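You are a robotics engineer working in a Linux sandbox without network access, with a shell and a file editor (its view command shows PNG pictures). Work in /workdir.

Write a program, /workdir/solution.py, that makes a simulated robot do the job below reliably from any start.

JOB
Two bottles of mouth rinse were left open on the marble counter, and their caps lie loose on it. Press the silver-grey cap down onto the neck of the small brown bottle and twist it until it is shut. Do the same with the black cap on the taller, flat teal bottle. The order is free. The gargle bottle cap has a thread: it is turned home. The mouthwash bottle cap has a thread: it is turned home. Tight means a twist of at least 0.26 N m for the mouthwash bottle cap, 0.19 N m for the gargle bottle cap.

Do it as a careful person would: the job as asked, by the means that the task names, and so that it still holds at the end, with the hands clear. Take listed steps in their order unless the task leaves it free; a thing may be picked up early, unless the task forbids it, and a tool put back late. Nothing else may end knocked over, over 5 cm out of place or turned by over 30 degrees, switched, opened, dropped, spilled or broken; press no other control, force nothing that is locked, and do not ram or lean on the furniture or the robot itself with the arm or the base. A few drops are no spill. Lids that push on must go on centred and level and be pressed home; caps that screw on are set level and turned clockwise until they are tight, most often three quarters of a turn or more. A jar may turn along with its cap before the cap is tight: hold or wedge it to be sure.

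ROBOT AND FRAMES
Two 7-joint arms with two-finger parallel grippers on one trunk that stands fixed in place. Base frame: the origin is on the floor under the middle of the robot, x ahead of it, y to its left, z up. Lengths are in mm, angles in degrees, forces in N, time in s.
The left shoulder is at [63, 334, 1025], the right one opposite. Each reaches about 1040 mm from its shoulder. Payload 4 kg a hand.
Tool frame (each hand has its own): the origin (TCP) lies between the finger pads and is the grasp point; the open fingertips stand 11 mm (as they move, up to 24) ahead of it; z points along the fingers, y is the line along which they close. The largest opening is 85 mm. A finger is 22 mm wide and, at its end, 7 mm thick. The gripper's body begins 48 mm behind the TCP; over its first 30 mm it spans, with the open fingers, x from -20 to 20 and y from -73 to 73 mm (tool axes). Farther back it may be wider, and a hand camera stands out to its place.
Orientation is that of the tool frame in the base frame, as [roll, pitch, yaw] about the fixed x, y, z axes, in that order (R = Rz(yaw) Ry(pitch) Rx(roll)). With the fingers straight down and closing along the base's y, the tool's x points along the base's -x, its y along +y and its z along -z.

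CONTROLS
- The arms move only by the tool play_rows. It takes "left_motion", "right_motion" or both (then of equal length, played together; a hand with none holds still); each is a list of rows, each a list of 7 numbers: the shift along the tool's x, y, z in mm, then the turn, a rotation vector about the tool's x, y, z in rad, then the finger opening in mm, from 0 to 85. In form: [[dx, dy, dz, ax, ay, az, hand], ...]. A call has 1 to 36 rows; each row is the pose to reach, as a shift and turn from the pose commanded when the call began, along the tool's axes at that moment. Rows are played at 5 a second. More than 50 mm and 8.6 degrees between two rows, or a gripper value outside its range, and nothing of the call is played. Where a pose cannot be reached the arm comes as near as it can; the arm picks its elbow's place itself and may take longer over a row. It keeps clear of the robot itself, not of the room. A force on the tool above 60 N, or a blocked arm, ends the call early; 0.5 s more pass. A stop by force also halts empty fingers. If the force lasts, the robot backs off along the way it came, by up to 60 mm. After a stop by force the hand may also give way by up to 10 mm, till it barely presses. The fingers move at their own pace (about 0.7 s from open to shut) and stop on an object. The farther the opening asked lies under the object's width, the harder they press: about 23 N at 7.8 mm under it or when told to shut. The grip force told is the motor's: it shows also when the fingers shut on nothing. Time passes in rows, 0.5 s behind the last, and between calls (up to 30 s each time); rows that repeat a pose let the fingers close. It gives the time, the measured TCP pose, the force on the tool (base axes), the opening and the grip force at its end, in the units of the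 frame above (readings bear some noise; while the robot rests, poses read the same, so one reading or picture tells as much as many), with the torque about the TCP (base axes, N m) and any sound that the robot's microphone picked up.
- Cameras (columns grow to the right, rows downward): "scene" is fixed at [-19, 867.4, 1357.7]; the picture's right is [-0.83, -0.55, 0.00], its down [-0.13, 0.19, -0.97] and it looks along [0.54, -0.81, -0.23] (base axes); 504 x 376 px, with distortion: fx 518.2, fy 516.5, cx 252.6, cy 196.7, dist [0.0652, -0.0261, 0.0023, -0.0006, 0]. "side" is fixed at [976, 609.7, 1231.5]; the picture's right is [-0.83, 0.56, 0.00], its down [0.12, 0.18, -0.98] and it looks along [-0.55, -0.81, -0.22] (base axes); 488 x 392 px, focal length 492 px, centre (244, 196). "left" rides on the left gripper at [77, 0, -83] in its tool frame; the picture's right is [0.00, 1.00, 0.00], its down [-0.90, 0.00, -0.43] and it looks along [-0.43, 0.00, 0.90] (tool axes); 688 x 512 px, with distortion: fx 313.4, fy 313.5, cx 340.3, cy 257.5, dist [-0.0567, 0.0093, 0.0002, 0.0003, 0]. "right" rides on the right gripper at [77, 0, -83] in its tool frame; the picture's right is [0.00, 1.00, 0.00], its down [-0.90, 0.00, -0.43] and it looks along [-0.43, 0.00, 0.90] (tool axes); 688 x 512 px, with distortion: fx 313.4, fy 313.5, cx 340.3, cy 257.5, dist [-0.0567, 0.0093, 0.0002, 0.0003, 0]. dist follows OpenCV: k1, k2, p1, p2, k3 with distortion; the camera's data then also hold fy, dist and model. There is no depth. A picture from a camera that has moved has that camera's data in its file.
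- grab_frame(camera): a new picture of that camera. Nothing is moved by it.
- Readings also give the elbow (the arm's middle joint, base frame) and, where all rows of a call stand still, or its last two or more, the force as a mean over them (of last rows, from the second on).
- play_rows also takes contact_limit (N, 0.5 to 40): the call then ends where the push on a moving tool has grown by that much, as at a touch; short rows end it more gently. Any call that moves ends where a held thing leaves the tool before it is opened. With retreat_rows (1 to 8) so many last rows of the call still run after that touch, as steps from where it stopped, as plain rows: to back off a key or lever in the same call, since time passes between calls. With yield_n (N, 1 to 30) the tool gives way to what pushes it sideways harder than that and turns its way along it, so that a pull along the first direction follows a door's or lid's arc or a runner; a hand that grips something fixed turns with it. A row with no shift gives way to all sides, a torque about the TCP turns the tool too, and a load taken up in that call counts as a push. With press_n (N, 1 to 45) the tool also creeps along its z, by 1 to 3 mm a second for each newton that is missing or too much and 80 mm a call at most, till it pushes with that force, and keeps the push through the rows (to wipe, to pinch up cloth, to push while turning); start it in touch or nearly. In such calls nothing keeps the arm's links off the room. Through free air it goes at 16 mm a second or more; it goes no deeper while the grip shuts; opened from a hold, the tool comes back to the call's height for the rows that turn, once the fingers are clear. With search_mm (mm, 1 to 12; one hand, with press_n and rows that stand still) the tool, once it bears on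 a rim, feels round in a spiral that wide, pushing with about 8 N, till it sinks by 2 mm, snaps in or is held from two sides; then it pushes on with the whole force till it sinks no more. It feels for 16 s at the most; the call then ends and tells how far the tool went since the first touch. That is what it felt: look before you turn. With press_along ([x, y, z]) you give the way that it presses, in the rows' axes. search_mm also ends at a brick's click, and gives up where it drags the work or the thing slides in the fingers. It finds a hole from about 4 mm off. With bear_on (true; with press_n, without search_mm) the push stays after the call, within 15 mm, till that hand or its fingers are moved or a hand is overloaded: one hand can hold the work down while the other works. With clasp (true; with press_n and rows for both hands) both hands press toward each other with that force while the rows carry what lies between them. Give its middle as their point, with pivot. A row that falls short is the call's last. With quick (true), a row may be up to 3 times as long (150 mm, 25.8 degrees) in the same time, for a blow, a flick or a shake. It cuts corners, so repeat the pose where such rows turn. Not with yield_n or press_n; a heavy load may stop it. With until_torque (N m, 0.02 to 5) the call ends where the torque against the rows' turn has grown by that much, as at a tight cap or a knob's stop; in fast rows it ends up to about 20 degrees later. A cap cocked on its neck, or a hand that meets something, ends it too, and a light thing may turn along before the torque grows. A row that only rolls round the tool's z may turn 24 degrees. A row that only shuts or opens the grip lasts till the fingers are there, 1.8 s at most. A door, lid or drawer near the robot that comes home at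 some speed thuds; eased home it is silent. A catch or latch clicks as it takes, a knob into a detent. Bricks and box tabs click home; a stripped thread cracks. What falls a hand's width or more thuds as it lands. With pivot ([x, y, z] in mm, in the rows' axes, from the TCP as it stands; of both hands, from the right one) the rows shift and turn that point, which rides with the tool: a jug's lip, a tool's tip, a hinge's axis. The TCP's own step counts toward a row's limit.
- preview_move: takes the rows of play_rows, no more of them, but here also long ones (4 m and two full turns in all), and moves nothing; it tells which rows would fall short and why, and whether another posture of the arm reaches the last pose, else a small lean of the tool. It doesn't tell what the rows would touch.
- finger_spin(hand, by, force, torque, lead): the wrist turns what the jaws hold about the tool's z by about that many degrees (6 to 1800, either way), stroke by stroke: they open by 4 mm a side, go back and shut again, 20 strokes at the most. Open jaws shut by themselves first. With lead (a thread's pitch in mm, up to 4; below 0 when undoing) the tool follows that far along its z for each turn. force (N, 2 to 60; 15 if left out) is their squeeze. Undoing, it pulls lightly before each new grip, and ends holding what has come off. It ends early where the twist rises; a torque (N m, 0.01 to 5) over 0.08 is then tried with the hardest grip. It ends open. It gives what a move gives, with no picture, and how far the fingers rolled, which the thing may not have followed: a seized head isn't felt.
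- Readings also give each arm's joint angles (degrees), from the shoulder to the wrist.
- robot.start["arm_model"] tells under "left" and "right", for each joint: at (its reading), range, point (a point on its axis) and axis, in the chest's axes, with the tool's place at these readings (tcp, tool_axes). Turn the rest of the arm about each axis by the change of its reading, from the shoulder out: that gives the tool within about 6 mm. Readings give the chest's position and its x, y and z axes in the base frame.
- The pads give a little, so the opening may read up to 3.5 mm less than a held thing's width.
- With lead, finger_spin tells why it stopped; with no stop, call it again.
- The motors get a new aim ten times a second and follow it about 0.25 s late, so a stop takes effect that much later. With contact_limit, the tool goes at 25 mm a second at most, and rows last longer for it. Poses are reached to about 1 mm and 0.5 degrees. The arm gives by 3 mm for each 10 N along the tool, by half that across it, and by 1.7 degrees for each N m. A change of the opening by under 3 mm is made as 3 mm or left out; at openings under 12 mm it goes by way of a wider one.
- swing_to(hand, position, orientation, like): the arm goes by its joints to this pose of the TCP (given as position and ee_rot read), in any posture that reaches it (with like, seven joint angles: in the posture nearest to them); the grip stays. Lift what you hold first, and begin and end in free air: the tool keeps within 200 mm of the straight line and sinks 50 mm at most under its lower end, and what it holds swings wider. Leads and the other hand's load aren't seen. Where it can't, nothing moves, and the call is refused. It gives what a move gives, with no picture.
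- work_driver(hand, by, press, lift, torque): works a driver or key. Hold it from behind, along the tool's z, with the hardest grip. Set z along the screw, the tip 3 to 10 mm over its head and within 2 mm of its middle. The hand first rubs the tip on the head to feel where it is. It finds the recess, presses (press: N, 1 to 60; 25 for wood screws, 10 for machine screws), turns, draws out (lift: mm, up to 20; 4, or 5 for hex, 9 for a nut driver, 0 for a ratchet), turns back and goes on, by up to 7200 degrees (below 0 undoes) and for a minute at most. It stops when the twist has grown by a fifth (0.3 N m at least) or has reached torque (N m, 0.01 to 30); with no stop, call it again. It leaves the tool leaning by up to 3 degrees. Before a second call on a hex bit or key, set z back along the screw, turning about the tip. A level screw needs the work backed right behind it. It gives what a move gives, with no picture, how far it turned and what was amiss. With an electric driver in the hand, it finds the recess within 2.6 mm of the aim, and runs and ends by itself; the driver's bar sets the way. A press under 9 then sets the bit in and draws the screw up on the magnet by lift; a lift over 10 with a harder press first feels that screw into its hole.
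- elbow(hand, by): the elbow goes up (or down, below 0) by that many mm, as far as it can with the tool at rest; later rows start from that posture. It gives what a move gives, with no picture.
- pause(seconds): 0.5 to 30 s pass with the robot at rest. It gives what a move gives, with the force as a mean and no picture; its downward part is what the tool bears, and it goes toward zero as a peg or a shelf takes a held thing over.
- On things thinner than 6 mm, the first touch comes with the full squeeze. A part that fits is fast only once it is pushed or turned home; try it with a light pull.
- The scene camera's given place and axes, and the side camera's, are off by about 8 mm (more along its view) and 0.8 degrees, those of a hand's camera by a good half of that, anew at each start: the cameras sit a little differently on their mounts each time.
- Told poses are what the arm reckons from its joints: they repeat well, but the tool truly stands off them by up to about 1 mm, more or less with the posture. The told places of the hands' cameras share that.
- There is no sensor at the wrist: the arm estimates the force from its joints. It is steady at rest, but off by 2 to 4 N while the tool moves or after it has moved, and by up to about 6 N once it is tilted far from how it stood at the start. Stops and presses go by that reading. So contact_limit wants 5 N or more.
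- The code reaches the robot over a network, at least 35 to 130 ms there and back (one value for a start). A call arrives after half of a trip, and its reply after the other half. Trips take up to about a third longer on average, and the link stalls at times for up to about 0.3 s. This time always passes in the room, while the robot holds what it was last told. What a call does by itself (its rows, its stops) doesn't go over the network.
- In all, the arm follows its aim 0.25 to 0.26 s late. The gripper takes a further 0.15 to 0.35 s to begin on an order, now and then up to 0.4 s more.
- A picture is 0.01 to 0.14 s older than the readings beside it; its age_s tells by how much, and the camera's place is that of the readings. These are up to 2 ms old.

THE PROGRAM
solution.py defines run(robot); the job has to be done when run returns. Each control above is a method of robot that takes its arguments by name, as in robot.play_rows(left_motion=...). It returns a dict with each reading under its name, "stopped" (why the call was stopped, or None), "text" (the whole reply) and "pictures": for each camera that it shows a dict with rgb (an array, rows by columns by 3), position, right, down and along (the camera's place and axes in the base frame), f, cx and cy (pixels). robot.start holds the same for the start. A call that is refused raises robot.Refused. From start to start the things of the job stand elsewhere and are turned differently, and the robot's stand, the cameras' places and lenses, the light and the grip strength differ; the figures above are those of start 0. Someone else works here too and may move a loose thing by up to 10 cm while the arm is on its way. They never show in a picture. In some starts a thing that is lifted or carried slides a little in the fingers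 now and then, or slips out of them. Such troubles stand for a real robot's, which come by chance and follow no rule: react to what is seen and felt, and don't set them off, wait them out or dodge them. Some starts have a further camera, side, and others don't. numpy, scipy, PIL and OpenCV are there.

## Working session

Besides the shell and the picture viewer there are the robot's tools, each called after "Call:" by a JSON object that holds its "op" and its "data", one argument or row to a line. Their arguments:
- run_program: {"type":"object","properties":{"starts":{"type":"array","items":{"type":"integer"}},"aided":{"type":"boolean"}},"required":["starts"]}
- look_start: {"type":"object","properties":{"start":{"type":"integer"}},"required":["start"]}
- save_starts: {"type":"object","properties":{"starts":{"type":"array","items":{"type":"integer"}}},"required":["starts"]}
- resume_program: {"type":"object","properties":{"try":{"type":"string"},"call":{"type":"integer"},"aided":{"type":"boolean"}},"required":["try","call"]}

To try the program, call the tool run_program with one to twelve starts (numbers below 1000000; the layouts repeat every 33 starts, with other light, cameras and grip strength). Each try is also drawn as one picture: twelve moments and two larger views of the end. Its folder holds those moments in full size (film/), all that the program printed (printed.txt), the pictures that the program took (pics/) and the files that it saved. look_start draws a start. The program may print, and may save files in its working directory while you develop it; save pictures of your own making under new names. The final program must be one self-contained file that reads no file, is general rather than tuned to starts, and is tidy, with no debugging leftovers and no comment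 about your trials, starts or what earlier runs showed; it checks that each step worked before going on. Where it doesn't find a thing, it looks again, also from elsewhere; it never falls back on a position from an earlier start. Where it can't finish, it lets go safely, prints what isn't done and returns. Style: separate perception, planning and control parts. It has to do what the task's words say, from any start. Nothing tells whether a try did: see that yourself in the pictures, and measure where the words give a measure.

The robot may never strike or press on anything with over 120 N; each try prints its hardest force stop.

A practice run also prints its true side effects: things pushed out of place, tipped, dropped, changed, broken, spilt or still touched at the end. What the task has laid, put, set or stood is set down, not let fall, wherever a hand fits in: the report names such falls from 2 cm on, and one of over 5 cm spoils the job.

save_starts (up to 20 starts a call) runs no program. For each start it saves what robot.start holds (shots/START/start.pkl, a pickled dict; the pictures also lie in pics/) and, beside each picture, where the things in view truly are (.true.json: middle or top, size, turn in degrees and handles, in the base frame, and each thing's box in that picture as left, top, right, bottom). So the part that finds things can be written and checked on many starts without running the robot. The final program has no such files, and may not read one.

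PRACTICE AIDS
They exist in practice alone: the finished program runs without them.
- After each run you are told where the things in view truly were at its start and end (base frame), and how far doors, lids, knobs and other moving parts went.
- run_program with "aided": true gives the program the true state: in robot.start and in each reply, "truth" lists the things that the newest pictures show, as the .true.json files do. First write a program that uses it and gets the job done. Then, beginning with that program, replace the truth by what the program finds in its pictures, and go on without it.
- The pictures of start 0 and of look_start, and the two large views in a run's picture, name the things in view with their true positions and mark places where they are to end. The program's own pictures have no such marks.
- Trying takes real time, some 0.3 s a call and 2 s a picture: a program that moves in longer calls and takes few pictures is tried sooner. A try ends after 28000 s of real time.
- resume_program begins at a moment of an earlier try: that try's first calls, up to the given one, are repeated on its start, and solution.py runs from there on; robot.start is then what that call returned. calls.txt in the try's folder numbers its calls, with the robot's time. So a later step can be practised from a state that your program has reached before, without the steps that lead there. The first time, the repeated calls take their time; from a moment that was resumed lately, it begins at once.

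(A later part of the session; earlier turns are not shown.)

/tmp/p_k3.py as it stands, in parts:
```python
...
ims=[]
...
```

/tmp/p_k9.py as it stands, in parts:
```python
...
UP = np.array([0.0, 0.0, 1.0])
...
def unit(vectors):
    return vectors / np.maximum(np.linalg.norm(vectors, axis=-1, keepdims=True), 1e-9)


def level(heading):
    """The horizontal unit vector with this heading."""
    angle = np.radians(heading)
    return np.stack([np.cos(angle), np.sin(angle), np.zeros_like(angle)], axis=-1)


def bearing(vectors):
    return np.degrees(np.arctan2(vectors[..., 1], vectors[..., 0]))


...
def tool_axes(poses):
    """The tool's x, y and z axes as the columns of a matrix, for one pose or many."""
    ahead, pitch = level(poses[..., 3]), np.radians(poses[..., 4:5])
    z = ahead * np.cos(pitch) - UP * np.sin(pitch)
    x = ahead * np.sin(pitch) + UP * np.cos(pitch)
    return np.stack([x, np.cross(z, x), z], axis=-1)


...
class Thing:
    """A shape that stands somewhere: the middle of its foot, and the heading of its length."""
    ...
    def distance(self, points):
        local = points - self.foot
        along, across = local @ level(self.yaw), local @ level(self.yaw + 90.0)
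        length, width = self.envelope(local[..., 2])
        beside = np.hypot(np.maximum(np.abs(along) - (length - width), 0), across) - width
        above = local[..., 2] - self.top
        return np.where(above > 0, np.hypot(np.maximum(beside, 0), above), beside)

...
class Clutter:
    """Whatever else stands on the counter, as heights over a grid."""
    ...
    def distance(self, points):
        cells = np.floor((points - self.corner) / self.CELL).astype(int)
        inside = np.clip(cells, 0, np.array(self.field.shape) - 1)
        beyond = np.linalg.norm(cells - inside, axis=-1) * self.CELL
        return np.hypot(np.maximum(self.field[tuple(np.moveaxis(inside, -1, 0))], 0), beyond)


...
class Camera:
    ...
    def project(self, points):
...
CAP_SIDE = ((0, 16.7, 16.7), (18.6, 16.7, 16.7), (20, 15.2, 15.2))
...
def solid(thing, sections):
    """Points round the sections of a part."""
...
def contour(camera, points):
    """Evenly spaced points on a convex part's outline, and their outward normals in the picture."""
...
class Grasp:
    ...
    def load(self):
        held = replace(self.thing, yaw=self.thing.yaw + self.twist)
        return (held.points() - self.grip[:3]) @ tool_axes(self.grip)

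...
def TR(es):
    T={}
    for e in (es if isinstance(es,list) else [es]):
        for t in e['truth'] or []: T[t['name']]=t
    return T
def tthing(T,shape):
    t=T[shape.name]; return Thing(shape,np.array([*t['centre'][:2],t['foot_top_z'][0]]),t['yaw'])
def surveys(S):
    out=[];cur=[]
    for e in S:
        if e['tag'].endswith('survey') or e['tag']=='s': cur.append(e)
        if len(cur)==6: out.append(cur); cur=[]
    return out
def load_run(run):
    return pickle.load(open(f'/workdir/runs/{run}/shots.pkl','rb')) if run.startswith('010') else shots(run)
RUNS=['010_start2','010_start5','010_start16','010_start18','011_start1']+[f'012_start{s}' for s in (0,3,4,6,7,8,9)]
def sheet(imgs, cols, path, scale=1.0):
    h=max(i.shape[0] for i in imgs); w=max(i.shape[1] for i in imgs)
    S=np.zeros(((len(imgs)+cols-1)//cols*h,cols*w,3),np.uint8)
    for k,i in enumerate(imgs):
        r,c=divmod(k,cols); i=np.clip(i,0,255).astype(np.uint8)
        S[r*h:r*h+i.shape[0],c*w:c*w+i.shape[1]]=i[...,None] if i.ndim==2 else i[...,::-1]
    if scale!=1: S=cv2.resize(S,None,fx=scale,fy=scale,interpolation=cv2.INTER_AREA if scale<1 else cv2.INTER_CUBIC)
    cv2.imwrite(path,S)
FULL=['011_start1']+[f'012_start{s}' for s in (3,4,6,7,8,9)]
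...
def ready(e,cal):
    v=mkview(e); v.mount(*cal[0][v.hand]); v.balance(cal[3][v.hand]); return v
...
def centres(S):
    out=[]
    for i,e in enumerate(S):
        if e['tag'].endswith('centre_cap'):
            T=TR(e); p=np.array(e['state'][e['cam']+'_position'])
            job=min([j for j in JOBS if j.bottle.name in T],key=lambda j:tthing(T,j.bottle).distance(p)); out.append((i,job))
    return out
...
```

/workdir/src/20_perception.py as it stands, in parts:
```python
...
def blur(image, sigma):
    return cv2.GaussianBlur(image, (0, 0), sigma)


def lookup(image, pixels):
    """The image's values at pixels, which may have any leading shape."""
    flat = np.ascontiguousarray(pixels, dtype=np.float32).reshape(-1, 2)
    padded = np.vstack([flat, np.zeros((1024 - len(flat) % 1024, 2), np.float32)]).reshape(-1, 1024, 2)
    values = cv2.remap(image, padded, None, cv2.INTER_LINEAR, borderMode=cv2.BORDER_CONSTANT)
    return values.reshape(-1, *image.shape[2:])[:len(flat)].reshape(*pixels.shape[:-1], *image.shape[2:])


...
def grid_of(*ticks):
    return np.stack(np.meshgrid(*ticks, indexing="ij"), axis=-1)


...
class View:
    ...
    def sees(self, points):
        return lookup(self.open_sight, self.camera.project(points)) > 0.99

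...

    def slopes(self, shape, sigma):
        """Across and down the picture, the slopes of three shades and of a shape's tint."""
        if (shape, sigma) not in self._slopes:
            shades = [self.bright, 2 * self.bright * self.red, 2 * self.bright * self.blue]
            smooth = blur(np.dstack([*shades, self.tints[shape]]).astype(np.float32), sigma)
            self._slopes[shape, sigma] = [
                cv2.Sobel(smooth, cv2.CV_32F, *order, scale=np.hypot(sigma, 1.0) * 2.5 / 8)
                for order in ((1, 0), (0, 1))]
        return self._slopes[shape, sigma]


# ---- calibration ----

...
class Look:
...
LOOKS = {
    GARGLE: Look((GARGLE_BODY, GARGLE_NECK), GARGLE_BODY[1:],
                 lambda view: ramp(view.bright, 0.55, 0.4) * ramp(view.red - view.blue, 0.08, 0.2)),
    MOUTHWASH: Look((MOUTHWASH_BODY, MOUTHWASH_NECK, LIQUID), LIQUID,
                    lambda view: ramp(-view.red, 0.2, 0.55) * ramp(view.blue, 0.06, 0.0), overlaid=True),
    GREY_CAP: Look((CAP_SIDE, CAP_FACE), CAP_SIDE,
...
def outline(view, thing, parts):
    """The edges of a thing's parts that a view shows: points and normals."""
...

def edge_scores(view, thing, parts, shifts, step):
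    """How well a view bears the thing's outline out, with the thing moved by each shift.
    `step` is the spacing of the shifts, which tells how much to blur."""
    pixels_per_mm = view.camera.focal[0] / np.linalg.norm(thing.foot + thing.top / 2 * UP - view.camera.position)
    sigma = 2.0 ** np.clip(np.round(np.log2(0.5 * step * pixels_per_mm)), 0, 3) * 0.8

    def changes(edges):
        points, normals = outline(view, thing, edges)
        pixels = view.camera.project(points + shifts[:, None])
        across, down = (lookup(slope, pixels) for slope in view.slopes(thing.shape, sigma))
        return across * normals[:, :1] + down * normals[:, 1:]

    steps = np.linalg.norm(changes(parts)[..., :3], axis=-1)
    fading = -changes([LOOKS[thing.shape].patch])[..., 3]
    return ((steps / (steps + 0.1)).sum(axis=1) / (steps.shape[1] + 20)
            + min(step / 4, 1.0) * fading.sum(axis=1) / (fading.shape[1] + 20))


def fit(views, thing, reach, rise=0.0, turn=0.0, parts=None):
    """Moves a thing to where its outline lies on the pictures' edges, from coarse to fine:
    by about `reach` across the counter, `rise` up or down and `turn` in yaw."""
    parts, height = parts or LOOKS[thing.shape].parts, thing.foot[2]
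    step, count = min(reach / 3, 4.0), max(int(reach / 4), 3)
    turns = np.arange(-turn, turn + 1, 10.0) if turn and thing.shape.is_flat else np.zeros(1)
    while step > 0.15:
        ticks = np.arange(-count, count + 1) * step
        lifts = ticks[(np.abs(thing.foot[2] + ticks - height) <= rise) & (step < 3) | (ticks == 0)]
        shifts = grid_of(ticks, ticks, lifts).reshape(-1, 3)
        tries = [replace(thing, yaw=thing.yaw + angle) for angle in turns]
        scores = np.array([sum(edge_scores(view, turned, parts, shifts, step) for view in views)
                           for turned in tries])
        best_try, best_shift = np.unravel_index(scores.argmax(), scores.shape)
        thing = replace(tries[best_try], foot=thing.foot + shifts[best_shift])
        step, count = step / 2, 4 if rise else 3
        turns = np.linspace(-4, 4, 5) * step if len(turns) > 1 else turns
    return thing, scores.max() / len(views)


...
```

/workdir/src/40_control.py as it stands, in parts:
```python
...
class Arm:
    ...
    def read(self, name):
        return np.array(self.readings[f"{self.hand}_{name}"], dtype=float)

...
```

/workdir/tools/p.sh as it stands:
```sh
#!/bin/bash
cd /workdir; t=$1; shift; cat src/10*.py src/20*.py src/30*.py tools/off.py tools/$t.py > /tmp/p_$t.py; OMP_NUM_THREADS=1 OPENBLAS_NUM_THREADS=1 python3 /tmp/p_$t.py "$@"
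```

```bash
cd /workdir && cat > tools/k10.py <<'EOF'
C=pickle.load(open('/tmp/cal.pkl','rb')); ims=[]
for run in FULL[1:]:
    S=load_run(run)
    for i,job in centres(S):
        if S[i-1]['tag'].endswith('centre_cap'): continue
        e=S[i-1]; v=ready(e,C[run]); T=TR(S[i-1:i+1])
        lo=np.array([220,230]); hi=np.array([460,430]); k=2
        im=cv2.resize(255*(v.rgb[lo[1]:hi[1],lo[0]:hi[0]]/255)**0.55,None,fx=k,fy=k,interpolation=cv2.INTER_CUBIC)
        for p in v.camera.project(contour(v.camera,solid(tthing(T,job.cap),CAP_SIDE))[0])[::3]: cv2.circle(im,tuple(np.round((p-lo+.5)*k-.5).astype(int)),1,(255,0,0),-1)
        ims.append(im)
sheet(ims,4,'/workdir/view/a.png')
EOF
tools/p.sh k10
```

```text
(no output)
```

View /workdir/view/a.png

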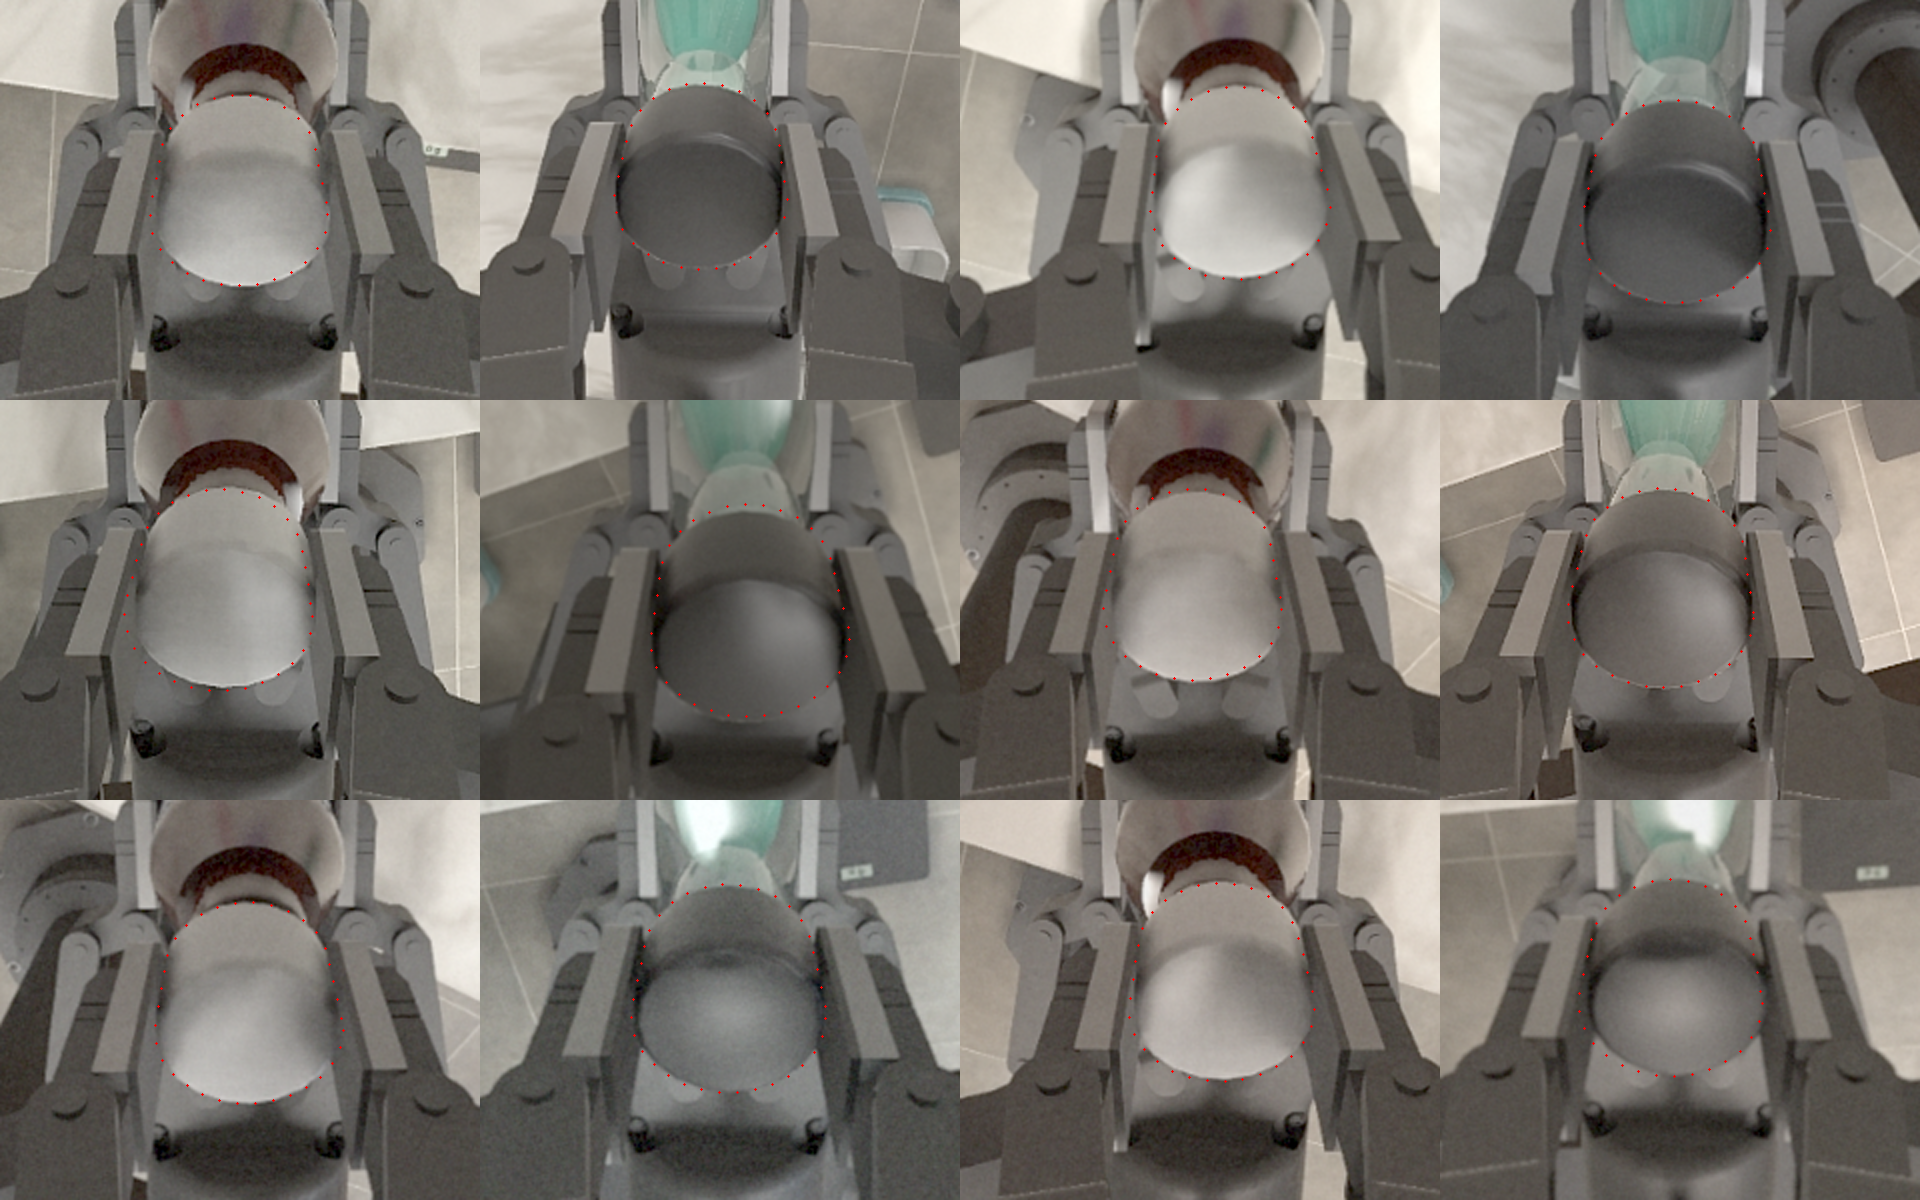

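```bash
cd /workdir && python3 - <<'EOF'
s=open('src/20_perception.py').read()
old=s[s.index("    def slopes(self, shape, sigma):"):s.index("# ---- calibration ----")]
new='''    def steps(self, points, normals, shape, sigma):
        """The steps of three shades and of a shape's tint across an edge, at its points."""
        if (shape, sigma) not in self._slopes:
            shades = [self.bright, 2 * self.bright * self.red, 2 * self.bright * self.blue, self.tints[shape]]
            smooth = blur(np.dstack(shades).astype(np.float32), sigma)
            self._slopes[shape, sigma] = [
                cv2.Sobel(smooth, cv2.CV_32F, *order, scale=np.hypot(sigma, 1.0) * 2.5 / 8)
                for order in ((1, 0), (0, 1))]
        pixels = self.camera.project(points)
        across, down = (lookup(slope, pixels) for slope in self._slopes[shape, sigma])
        return across * normals[:, :1] + down * normals[:, 1:]

    def sharpness(self, points, normals, shape, sigma):
        """How well an edge shows, from 0 to 1: a faint edge all along beats a few strong bits."""
        steps = np.linalg.norm(self.steps(points, normals, shape, sigma)[..., :3], axis=-1)
        return (steps / (steps + 0.1)).sum(axis=-1) / (len(normals) + 20)


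'''
s=s.replace(old,new)
old=s[s.index("\n    def changes(edges):"):s.index("def fit(")]
new='''    points, normals = outline(view, thing, LOOKS[thing.shape].parts)
    scores = view.sharpness(points + shifts[:, None], normals, thing.shape, sigma)
    if step > 0.9:
        points, normals = outline(view, thing, [LOOKS[thing.shape].patch])
        fading = -view.steps(points + shifts[:, None], normals, thing.shape, sigma)[..., 3]
        scores += step / 4 * fading.sum(axis=1) / (len(points) + 20)
    return scores


'''
s=s.replace(old,new)
s=s.replace("def edge_scores(view, thing, parts, shifts, step):","def edge_scores(view, thing, shifts, step):")
s=s.replace("def fit(views, thing, reach, rise=0.0, turn=0.0, parts=None):","def fit(views, thing, reach, rise=0.0, turn=0.0):")
s=s.replace("    parts, height = parts or LOOKS[thing.shape].parts, thing.foot[2]\n","    height = thing.foot[2]\n")
s=s.replace("""        scores = np.array([sum(edge_scores(view, turned, parts, shifts, step) for view in views)
                           for turned in tries])""","""        scores = np.array([sum(edge_scores(view, turned, shifts, step) for view in views) for turned in tries])""")
s+='''

# ---- a cap in the fingers ----

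def find_fingers(view, other, shape):
    """Where a view shows the TCP of the other hand, which is shut on a cap: by the light, crisp
    side faces of its pads. This leaves the errors of both arms' told poses out."""
    facing = np.sign((view.camera.position - other.tool_position) @ other.tool_axes[:, 0])
    sides = PAD_FACE[:, None] * (1, -1)
    lines = grid_of([11 * facing], sides.ravel(), np.arange(4.0, 19.0))[0].reshape(-1, 3)
    points = lines @ other.tool_axes.T + other.tool_position
    points = points[view.sees(points)]
    normals = unit(view.camera.project(points + other.tool_axes[:, 2]) - view.camera.project(points))[:, ::-1] * (1, -1)
    shift = np.zeros(3)
    for span, sigma in ((3.5, 1.6), (0.7, 0.8)):
        ticks = np.linspace(-span, span, 25)
        shifts = shift + grid_of(ticks, ticks, [0.0]).reshape(-1, 3)
        shift = shifts[view.sharpness(points + shifts[:, None], normals, shape, sigma).argmax()]
    return other.tool_position + shift


def find_held_cap(views, tcps, shape, below):
    """From the TCP, which each view has at its own place, to the middle of a held cap's rim, and
    how well the cap shows. The jaws keep it midway; `below` is where it is expected."""
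    x_axis, offset = views[-1].tool_axes[:, 0], -below * UP
    for span, sigma in ((10.0, 1.6), (1.2, 0.8)):
        ticks = np.linspace(-span, span, 31)
        shifts = grid_of(ticks, ticks).reshape(-1, 2) @ np.array([x_axis, UP])
        scores = 0.0
        for view, tcp in zip(views, tcps):
            points, normals = contour(view.camera, solid(Thing(shape, tcp + offset), CAP_SIDE))
            arcs = np.abs(normals[:, 1]) > 0.6
            arcs &= (normals[:, 1] > 0) | (view is views[-1])
            scores = scores + view.sharpness(points[arcs] + shifts[:, None], normals[arcs], shape, sigma)
        offset = offset + shifts[scores.argmax()]
    return offset, scores.max() / len(views)
'''
s=s.replace("# ---- a cap in the fingers ----\n","# ---- a cap in the fingers ----\n\nPAD_FACE = np.array([18.0, 24.2])      # from where to where along the tool's y\n\n")
open('src/20_perception.py','w').write(s)
EOF
cat > tools/k9.py <<'EOF'
C=pickle.load(open('/tmp/cal.pkl','rb')); R=[]; ims=[]
if len(sys.argv)>1: PAD_FACE=np.array(eval(sys.argv[1]))
for run in FULL[1:]:
    S=load_run(run)
    for i,job in centres(S):
        if S[i-1]['tag'].endswith('centre_cap'): continue
        e=S[i]; v=ready(e,C[run]); o=ready(S[i-1],C[run]); T=TR(S[i-1:i+1])
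        tb,tc=tthing(T,job.bottle),tthing(T,job.cap)
        vb=[ready(x,C[run]) for x in S[i-10:i] if x['cam']==v.hand][-1]
        b,sb=fit([vb],replace(tb,foot=tb.foot+(1.5,-1,1)),6,rise=4,turn=10)
        h=bearing(v.tool_axes[:,2]); F=np.array([level(h),level(h+90),UP])
        tcp=find_fingers(v,o,job.cap); off,sc=find_held_cap([v,o],[tcp,o.tool_position],job.cap,26)
        R.append(np.r_[F@(b.foot-tb.foot),F@(tcp-o.tool_position),F@off,F@(tcp+off-b.foot-(tc.foot-tb.foot))]); print(run[4:],i,job.cap.name[:3],R[-1].round(1),'%.2f %.2f'%(sb,sc),o.opening)
        lo=np.array([190,0]); hi=np.array([500,200]); k=2
        im=cv2.resize(255*(v.rgb[lo[1]:hi[1],lo[0]:hi[0]]/255)**0.55,None,fx=k,fy=k,interpolation=cv2.INTER_CUBIC)
        L=grid_of([-11.],np.r_[PAD_FACE,-PAD_FACE],np.arange(4.,19,2)).reshape(-1,3)@o.tool_axes.T+tcp
        for p in v.camera.project(np.vstack([outline(v,Thing(job.cap,tcp+off),(CAP_SIDE,))[0][::3],L,outline(v,b,LOOKS[job.bottle].parts)[0][::2]])): cv2.circle(im,tuple(np.round((p-lo+.5)*k-.5).astype(int)),1,(255,0,0),-1)
        ims.append(im)
sheet(ims,3,'/workdir/view/a.png')
R=np.array(R); print(R.mean(0)); print(R.std(0))
EOF
tools/p.sh k9
```

```text
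start3 22 gar [ -0.2   0.3  -0.2   4.4   0.8   0.   -1.1   0.  -27.1   4.2  -0.3  -0. ] 0.59 0.47 33.7
start3 53 mou [  0.9  -0.8  -0.8  -3.8   3.    0.    0.9   0.  -25.6  -4.4   4.1   1.5] 0.64 0.35 34.0
start4 30 gar [ -0.4  -0.4   0.    3.1  -0.2   0.   -0.5   0.  -26.9   3.4   0.1  -0.7] 0.57 0.45 34.0
start4 73 mou [ -0.2  -0.8  -0.8  -0.5   1.9   0.    0.1   0.  -26.   -0.5   2.6   0.6] 0.63 0.41 33.1
start6 22 gar [ -0.2   1.    0.    2.8   0.7   0.    0.3  -0.  -26.7   3.   -1.6  -1.1] 0.58 0.45 33.6
start6 66 mou [ -0.2  -0.1   0.5   4.1   0.8   0.   -0.1   0.  -25.1   3.6   0.9   0.1] 0.58 0.43 34.0
start7 30 gar [ -1.7  -0.5   0.    5.    0.8   0.   -0.2  -0.  -27.2   5.3   0.5  -1.1] 0.60 0.50 33.5
start7 61 mou [  0.7  -1.9  -0.5   3.9  -1.3   0.    0.2   0.  -26.6   2.7   0.5  -0.1] 0.59 0.46 34.0
start8 30 gar [  0.7   1.3  -0.2   4.5  -0.7   0.   -0.3   0.  -26.1   2.8  -1.7  -0.9] 0.57 0.50 33.9
start8 91 mou [  0.7   0.6  -0.5   3.8  -0.3   0.   -0.3   0.  -26.6   2.9  -1.2   0.1] 0.58 0.47 33.9
start9 22 gar [ -0.5   1.5  -1.    4.7   2.    0.   -0.7  -0.  -28.2   4.2   0.3  -1. ] 0.58 0.46 33.3
start9 52 mou [ -0.5  -0.3   0.    3.9   1.6   0.    0.7  -0.  -25.    5.1   0.7   0.5] 0.61 0.43 33.9
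[ -0.08   0.    -0.29   2.98   0.76   0.    -0.09   0.   -26.42   2.69   0.41  -0.17]
[0.71 0.94 0.41 2.47 1.19 0.   0.56 0.   0.89 2.57 1.59 0.78]
```

View /workdir/view/a.png

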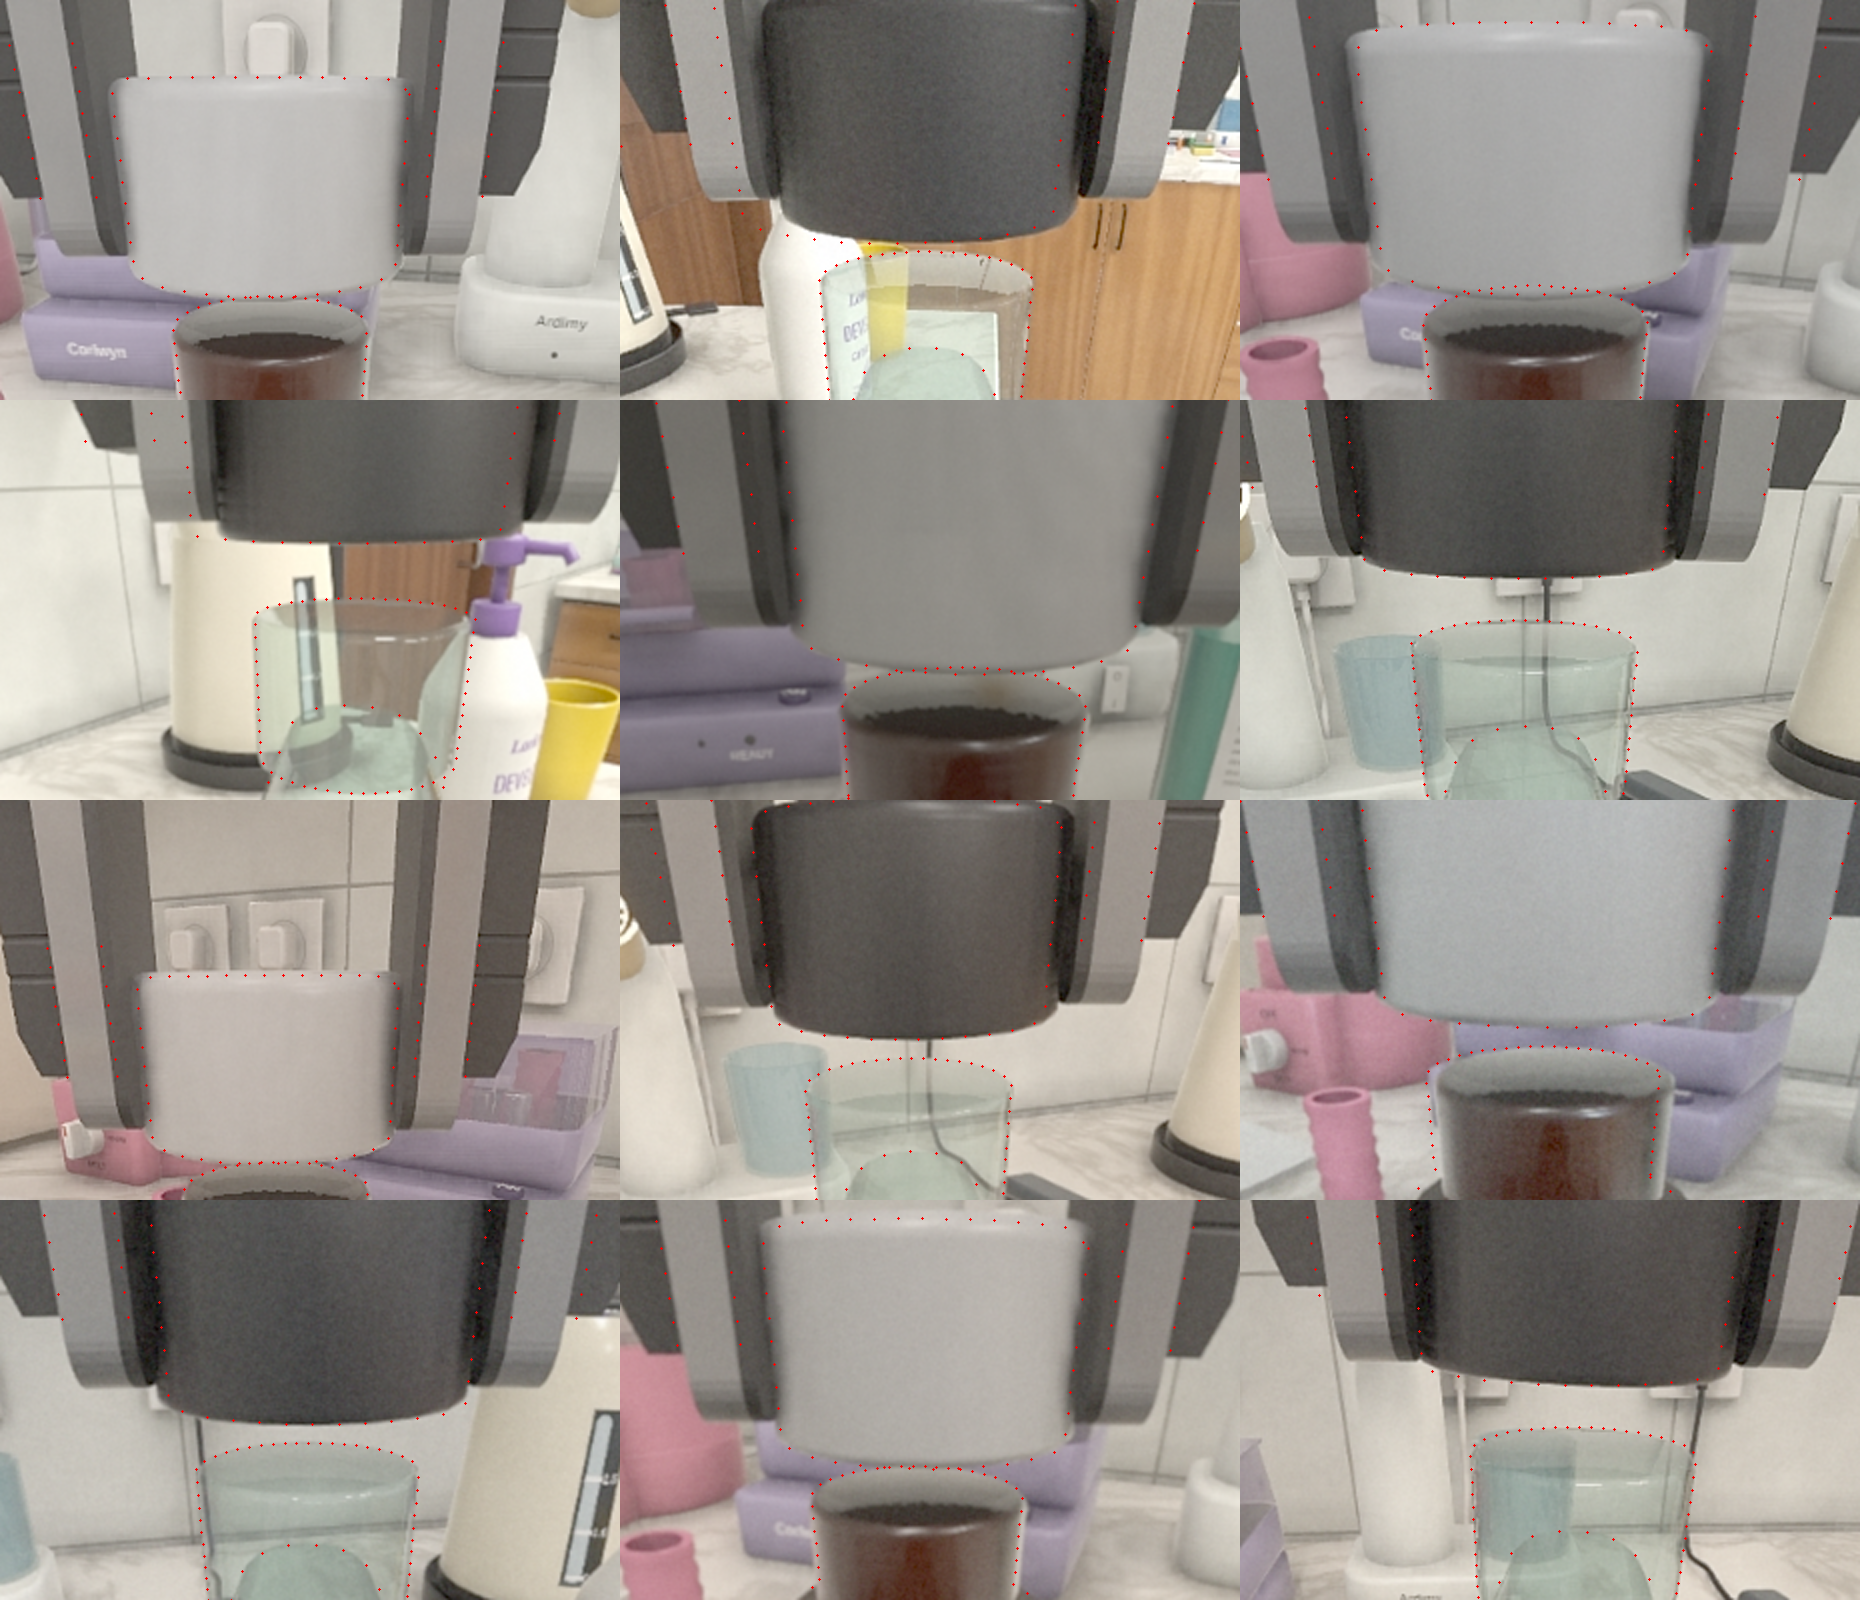

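```bash
cd /workdir && cat > tools/k11.py <<'EOF'
C=pickle.load(open('/tmp/cal.pkl','rb')); R=[]
for run in FULL[1:]:
    S=load_run(run)
    for i,job in centres(S):
        if S[i-1]['tag'].endswith('centre_cap'): continue
        v=ready(S[i],C[run]); o=ready(S[i-1],C[run]); ys=np.arange(-30,30,.05)
        P=grid_of([-11.],ys,np.arange(13.,18.))[0]@o.tool_axes.T+o.tool_position
        g=np.gradient(lookup(v.bright,v.camera.project(P)).mean(1)); g=ndimage.gaussian_filter1d(g,3)
        best=max(((g[a]*1-g[b]+abs(g[a+w])+abs(g[b-w]),a,b,w) for b in range(150,330) for a in range(b+680,b+750) for w in range(95,130) if a+w<1200),key=lambda t:t[0])
        _,a,b,w=best; R.append(((ys[a]-ys[b])/2,(ys[a]-ys[b])/2+w*.05,(ys[a]+ys[b])/2)); print(run,job.cap.name[:3],np.round(R[-1],2),o.opening)
print(np.mean(R,0),np.median(R,0))
EOF
tools/p.sh k11
```

```text
012_start3 gar [17.43 22.38 -0.57] 33.7
012_start3 mou [17.4  22.35  0.1 ] 34.0
012_start4 gar [17.53 22.53 -0.22] 34.0
012_start4 mou [17.23 22.23  0.53] 33.1
012_start6 gar [17.55 22.6  -1.35] 33.6
012_start6 mou [17.48 22.38  0.08] 34.0
012_start7 gar [17.4  22.35 -0.5 ] 33.5
012_start7 mou [17.58 22.58  1.98] 34.0
012_start8 gar [17.48 22.43  0.68] 33.9
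012_start8 mou [17.58 22.53 -0.37] 33.9
012_start9 gar [17.25 22.25 -2.  ] 33.3
012_start9 mou [17.58 22.53 -1.22] 33.9
[17.45 22.43 -0.24] [17.48 22.4  -0.3 ]
```

```bash
cd /workdir && python3 - <<'EOF'
s=open('src/20_perception.py').read()
s=s.replace("PAD_FACE = np.array([18.0, 24.2])      # from where to where along the tool's y","PAD_FACE = np.array([0.6, 5.55])      # its edges, outward from the gripping face")
s=s.replace("    sides = PAD_FACE[:, None] * (1, -1)\n","    sides = (other.opening / 2 + PAD_FACE[:, None]) * (1, -1)\n")
open('src/20_perception.py','w').write(s)
EOF
sed -i 's/np.r_\[PAD_FACE,-PAD_FACE\]/np.r_[PAD_FACE+o.opening\/2,-PAD_FACE-o.opening\/2]/' tools/k9.py; tools/p.sh k9
```

```text
start3 22 gar [ -0.2   0.3  -0.2   0.1   0.6   0.   -0.3   0.  -26.1   0.7  -0.6   1. ] 0.59 0.47 33.7
start3 53 mou [  0.9  -0.8  -0.8   0.6  -0.1   0.    0.4   0.  -26.3  -0.5   1.    0.7] 0.64 0.43 34.0
start4 30 gar [ -0.4  -0.4   0.    0.1   0.2   0.    0.    0.  -26.2   1.    0.5  -0. ] 0.57 0.45 34.0
start4 73 mou [ -0.2  -0.8  -0.8  -0.3  -0.5   0.    0.1   0.  -26.   -0.3   0.2   0.6] 0.63 0.41 33.1
start6 22 gar [ -0.2   1.    0.   -0.6   1.4   0.    0.9  -0.  -25.8   0.1  -0.9  -0.2] 0.58 0.45 33.6
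start6 66 mou [ -0.2  -0.1   0.5   0.5  -0.1   0.    0.2  -0.  -24.7   0.3   0.1   0.5] 0.58 0.43 34.0
start7 30 gar [ -1.7  -0.5   0.   -0.1   0.5   0.    0.7   0.  -26.    1.1   0.2   0.1] 0.60 0.50 33.5
start7 61 mou [  0.7  -1.9  -0.5  -0.1  -2.    0.    0.7   0.  -25.8  -0.8  -0.2   0.7] 0.59 0.46 34.0
start8 30 gar [  0.7   1.3  -0.2   0.2  -0.7   0.    0.3  -0.  -25.4  -0.9  -1.7  -0.3] 0.57 0.50 33.9
start8 91 mou [  0.7   0.6  -0.5  -0.    0.4   0.    0.2  -0.  -25.9  -0.4  -0.5   0.8] 0.58 0.46 33.9
start9 22 gar [ -0.5   1.5  -1.   -0.1   2.    0.    0.3   0.  -26.7   0.4   0.2   0.5] 0.58 0.46 33.3
start9 52 mou [ -0.5  -0.3   0.   -0.2   1.2   0.    1.2  -0.  -24.4   1.5   0.3   1.1] 0.61 0.43 33.9
[ -0.08   0.    -0.29   0.01   0.24   0.     0.39  -0.   -25.79   0.2   -0.11   0.45]
[0.71 0.94 0.41 0.31 0.99 0.   0.39 0.   0.64 0.74 0.68 0.43]
```

```bash
cd /workdir
python3 - <<'EOF'
s=open('src/20_perception.py').read()
s+='''

# ---- the clutter ----

MAP_STEP = 2.0
UNKNOWN_HEIGHT = 260.0


def broad(mask, radius):
    """The parts of a map's mask in which a disc of this radius fits."""
    size = 2 * int(radius / MAP_STEP) + 1
    disc = cv2.getStructuringElement(cv2.MORPH_ELLIPSE, (size, size))
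    return cv2.morphologyEx(mask.astype(np.uint8), cv2.MORPH_OPEN, disc) > 0


def bare_counter(views, plane):
    """Where each view shows the counter itself, and where it is bare at all. White things have
    the marble's colour, but they don't have the veins that another view shows at that place."""
    plains, veins = [], []
    for view in views:
        pixels = view.camera.project(plane)
        bright, red, blue = (lookup(shade, pixels) for shade in (view.bright, view.red, view.blue))
        plain = (view.sees(plane) & (bright > 0.5) & (np.hypot(red, blue) < 0.08)).astype(np.float32)
        fine, coarse = (blur(np.log(bright + 0.05) * plain, sigma) / (blur(plain, sigma) + 1e-4) for sigma in (1.2, 4.0))
        plains.append(plain)
        veins.append(np.clip(fine - coarse, -0.02, 0.02))
    agreed = np.zeros((len(views), *plane.shape[:2]), dtype=bool)
    for a, b in itertools.combinations(range(len(views)), 2):
        both = plains[a] * plains[b]
        ab, aa, bb = (blur(veins[i] * veins[j] * both, 6.0) for i, j in ((a, b), (a, a), (b, b)))
        agreed[[a, b]] |= both * ab > 0.65 * np.sqrt((aa + 1e-6) * (bb + 1e-6))
    plains = np.array(plains) > 0
    return plains & agreed, plains.any(axis=0) & ~broad(plains.any(axis=0) & ~agreed.any(axis=0), 22.0)


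def map_clutter(views, things, top, edge):
    """Where the counter isn't bare, something stands: as high as the lowest point over that place
    through which a camera sees the counter."""
    plane = grid_of(edge + np.arange(1.0, 500.0, MAP_STEP), np.arange(-659.0, 660.0, MAP_STEP), [top])[:, :, 0]
    seen, bare = bare_counter(views, plane)
    bare[:6] |= bare[6]
    for thing in things:
        bare |= thing.distance(plane) < 10.0
    spacing = int(Clutter.CELL / MAP_STEP)
    feet = plane[1::spacing, 1::spacing]
    heights = np.where(broad(~bare, 4.0)[1::spacing, 1::spacing], UNKNOWN_HEIGHT, 0.0)
    for view, shown in zip(views, seen.astype(np.float32)):
        eye = view.camera.position
        for height in np.arange(Clutter.CELL, min(UNKNOWN_HEIGHT, eye[2] - top - 40), Clutter.CELL):
            hits = eye + (feet + height * UP - eye) * (eye[2] - top) / (eye[2] - top - height)
            clear = lookup(shown, ((hits - plane[0, 0]) / MAP_STEP)[..., 1::-1]) > 0.99
            heights[clear] = np.minimum(heights[clear], height)
    front = 25
    return Clutter(plane[0, 0] - (1 + front * Clutter.CELL, 1, 0), np.pad(heights, ((front, 0), (0, 0))))
'''
open('src/20_perception.py','w').write(s)
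EOF
cat > tools/k12.py <<'EOF'
C=pickle.load(open('/tmp/cal.pkl','rb')); ims=[]
for run in RUNS:
    m,top,edge,W=C[run]; SS=surveys(load_run(run)); S=SS[min(1,len(SS)-1)]; T=TR(S)
    V=[ready(e,C[run]) for e in S]; th=[tthing(T,s) for s in LOOKS if s.name in T and T[s.name]['foot_top_z'][0]<860]
    t=time.time(); c=map_clutter(V,th,top,edge); dt=time.time()-t
    im=cv2.applyColorMap(np.clip(c.heights,0,255).astype(np.uint8),cv2.COLORMAP_TURBO)[...,::-1].copy(); im[c.heights==0]=230
    X=grid_of(c.corner[0]+6*(np.arange(im.shape[0])+.5),c.corner[1]+6*(np.arange(im.shape[1])+.5),[850.])[:,:,0]
    for x in th: im[x.distance(X)<0]=(255,0,255)
    ims.append(im[15:][::-1,::-1])
print(dt); sheet([cv2.resize(i,None,fx=3,fy=3,interpolation=cv2.INTER_NEAREST) for i in ims],3,'/workdir/view/a.png')
EOF
tools/p.sh k12
```

```text
1.2071774005889893
```

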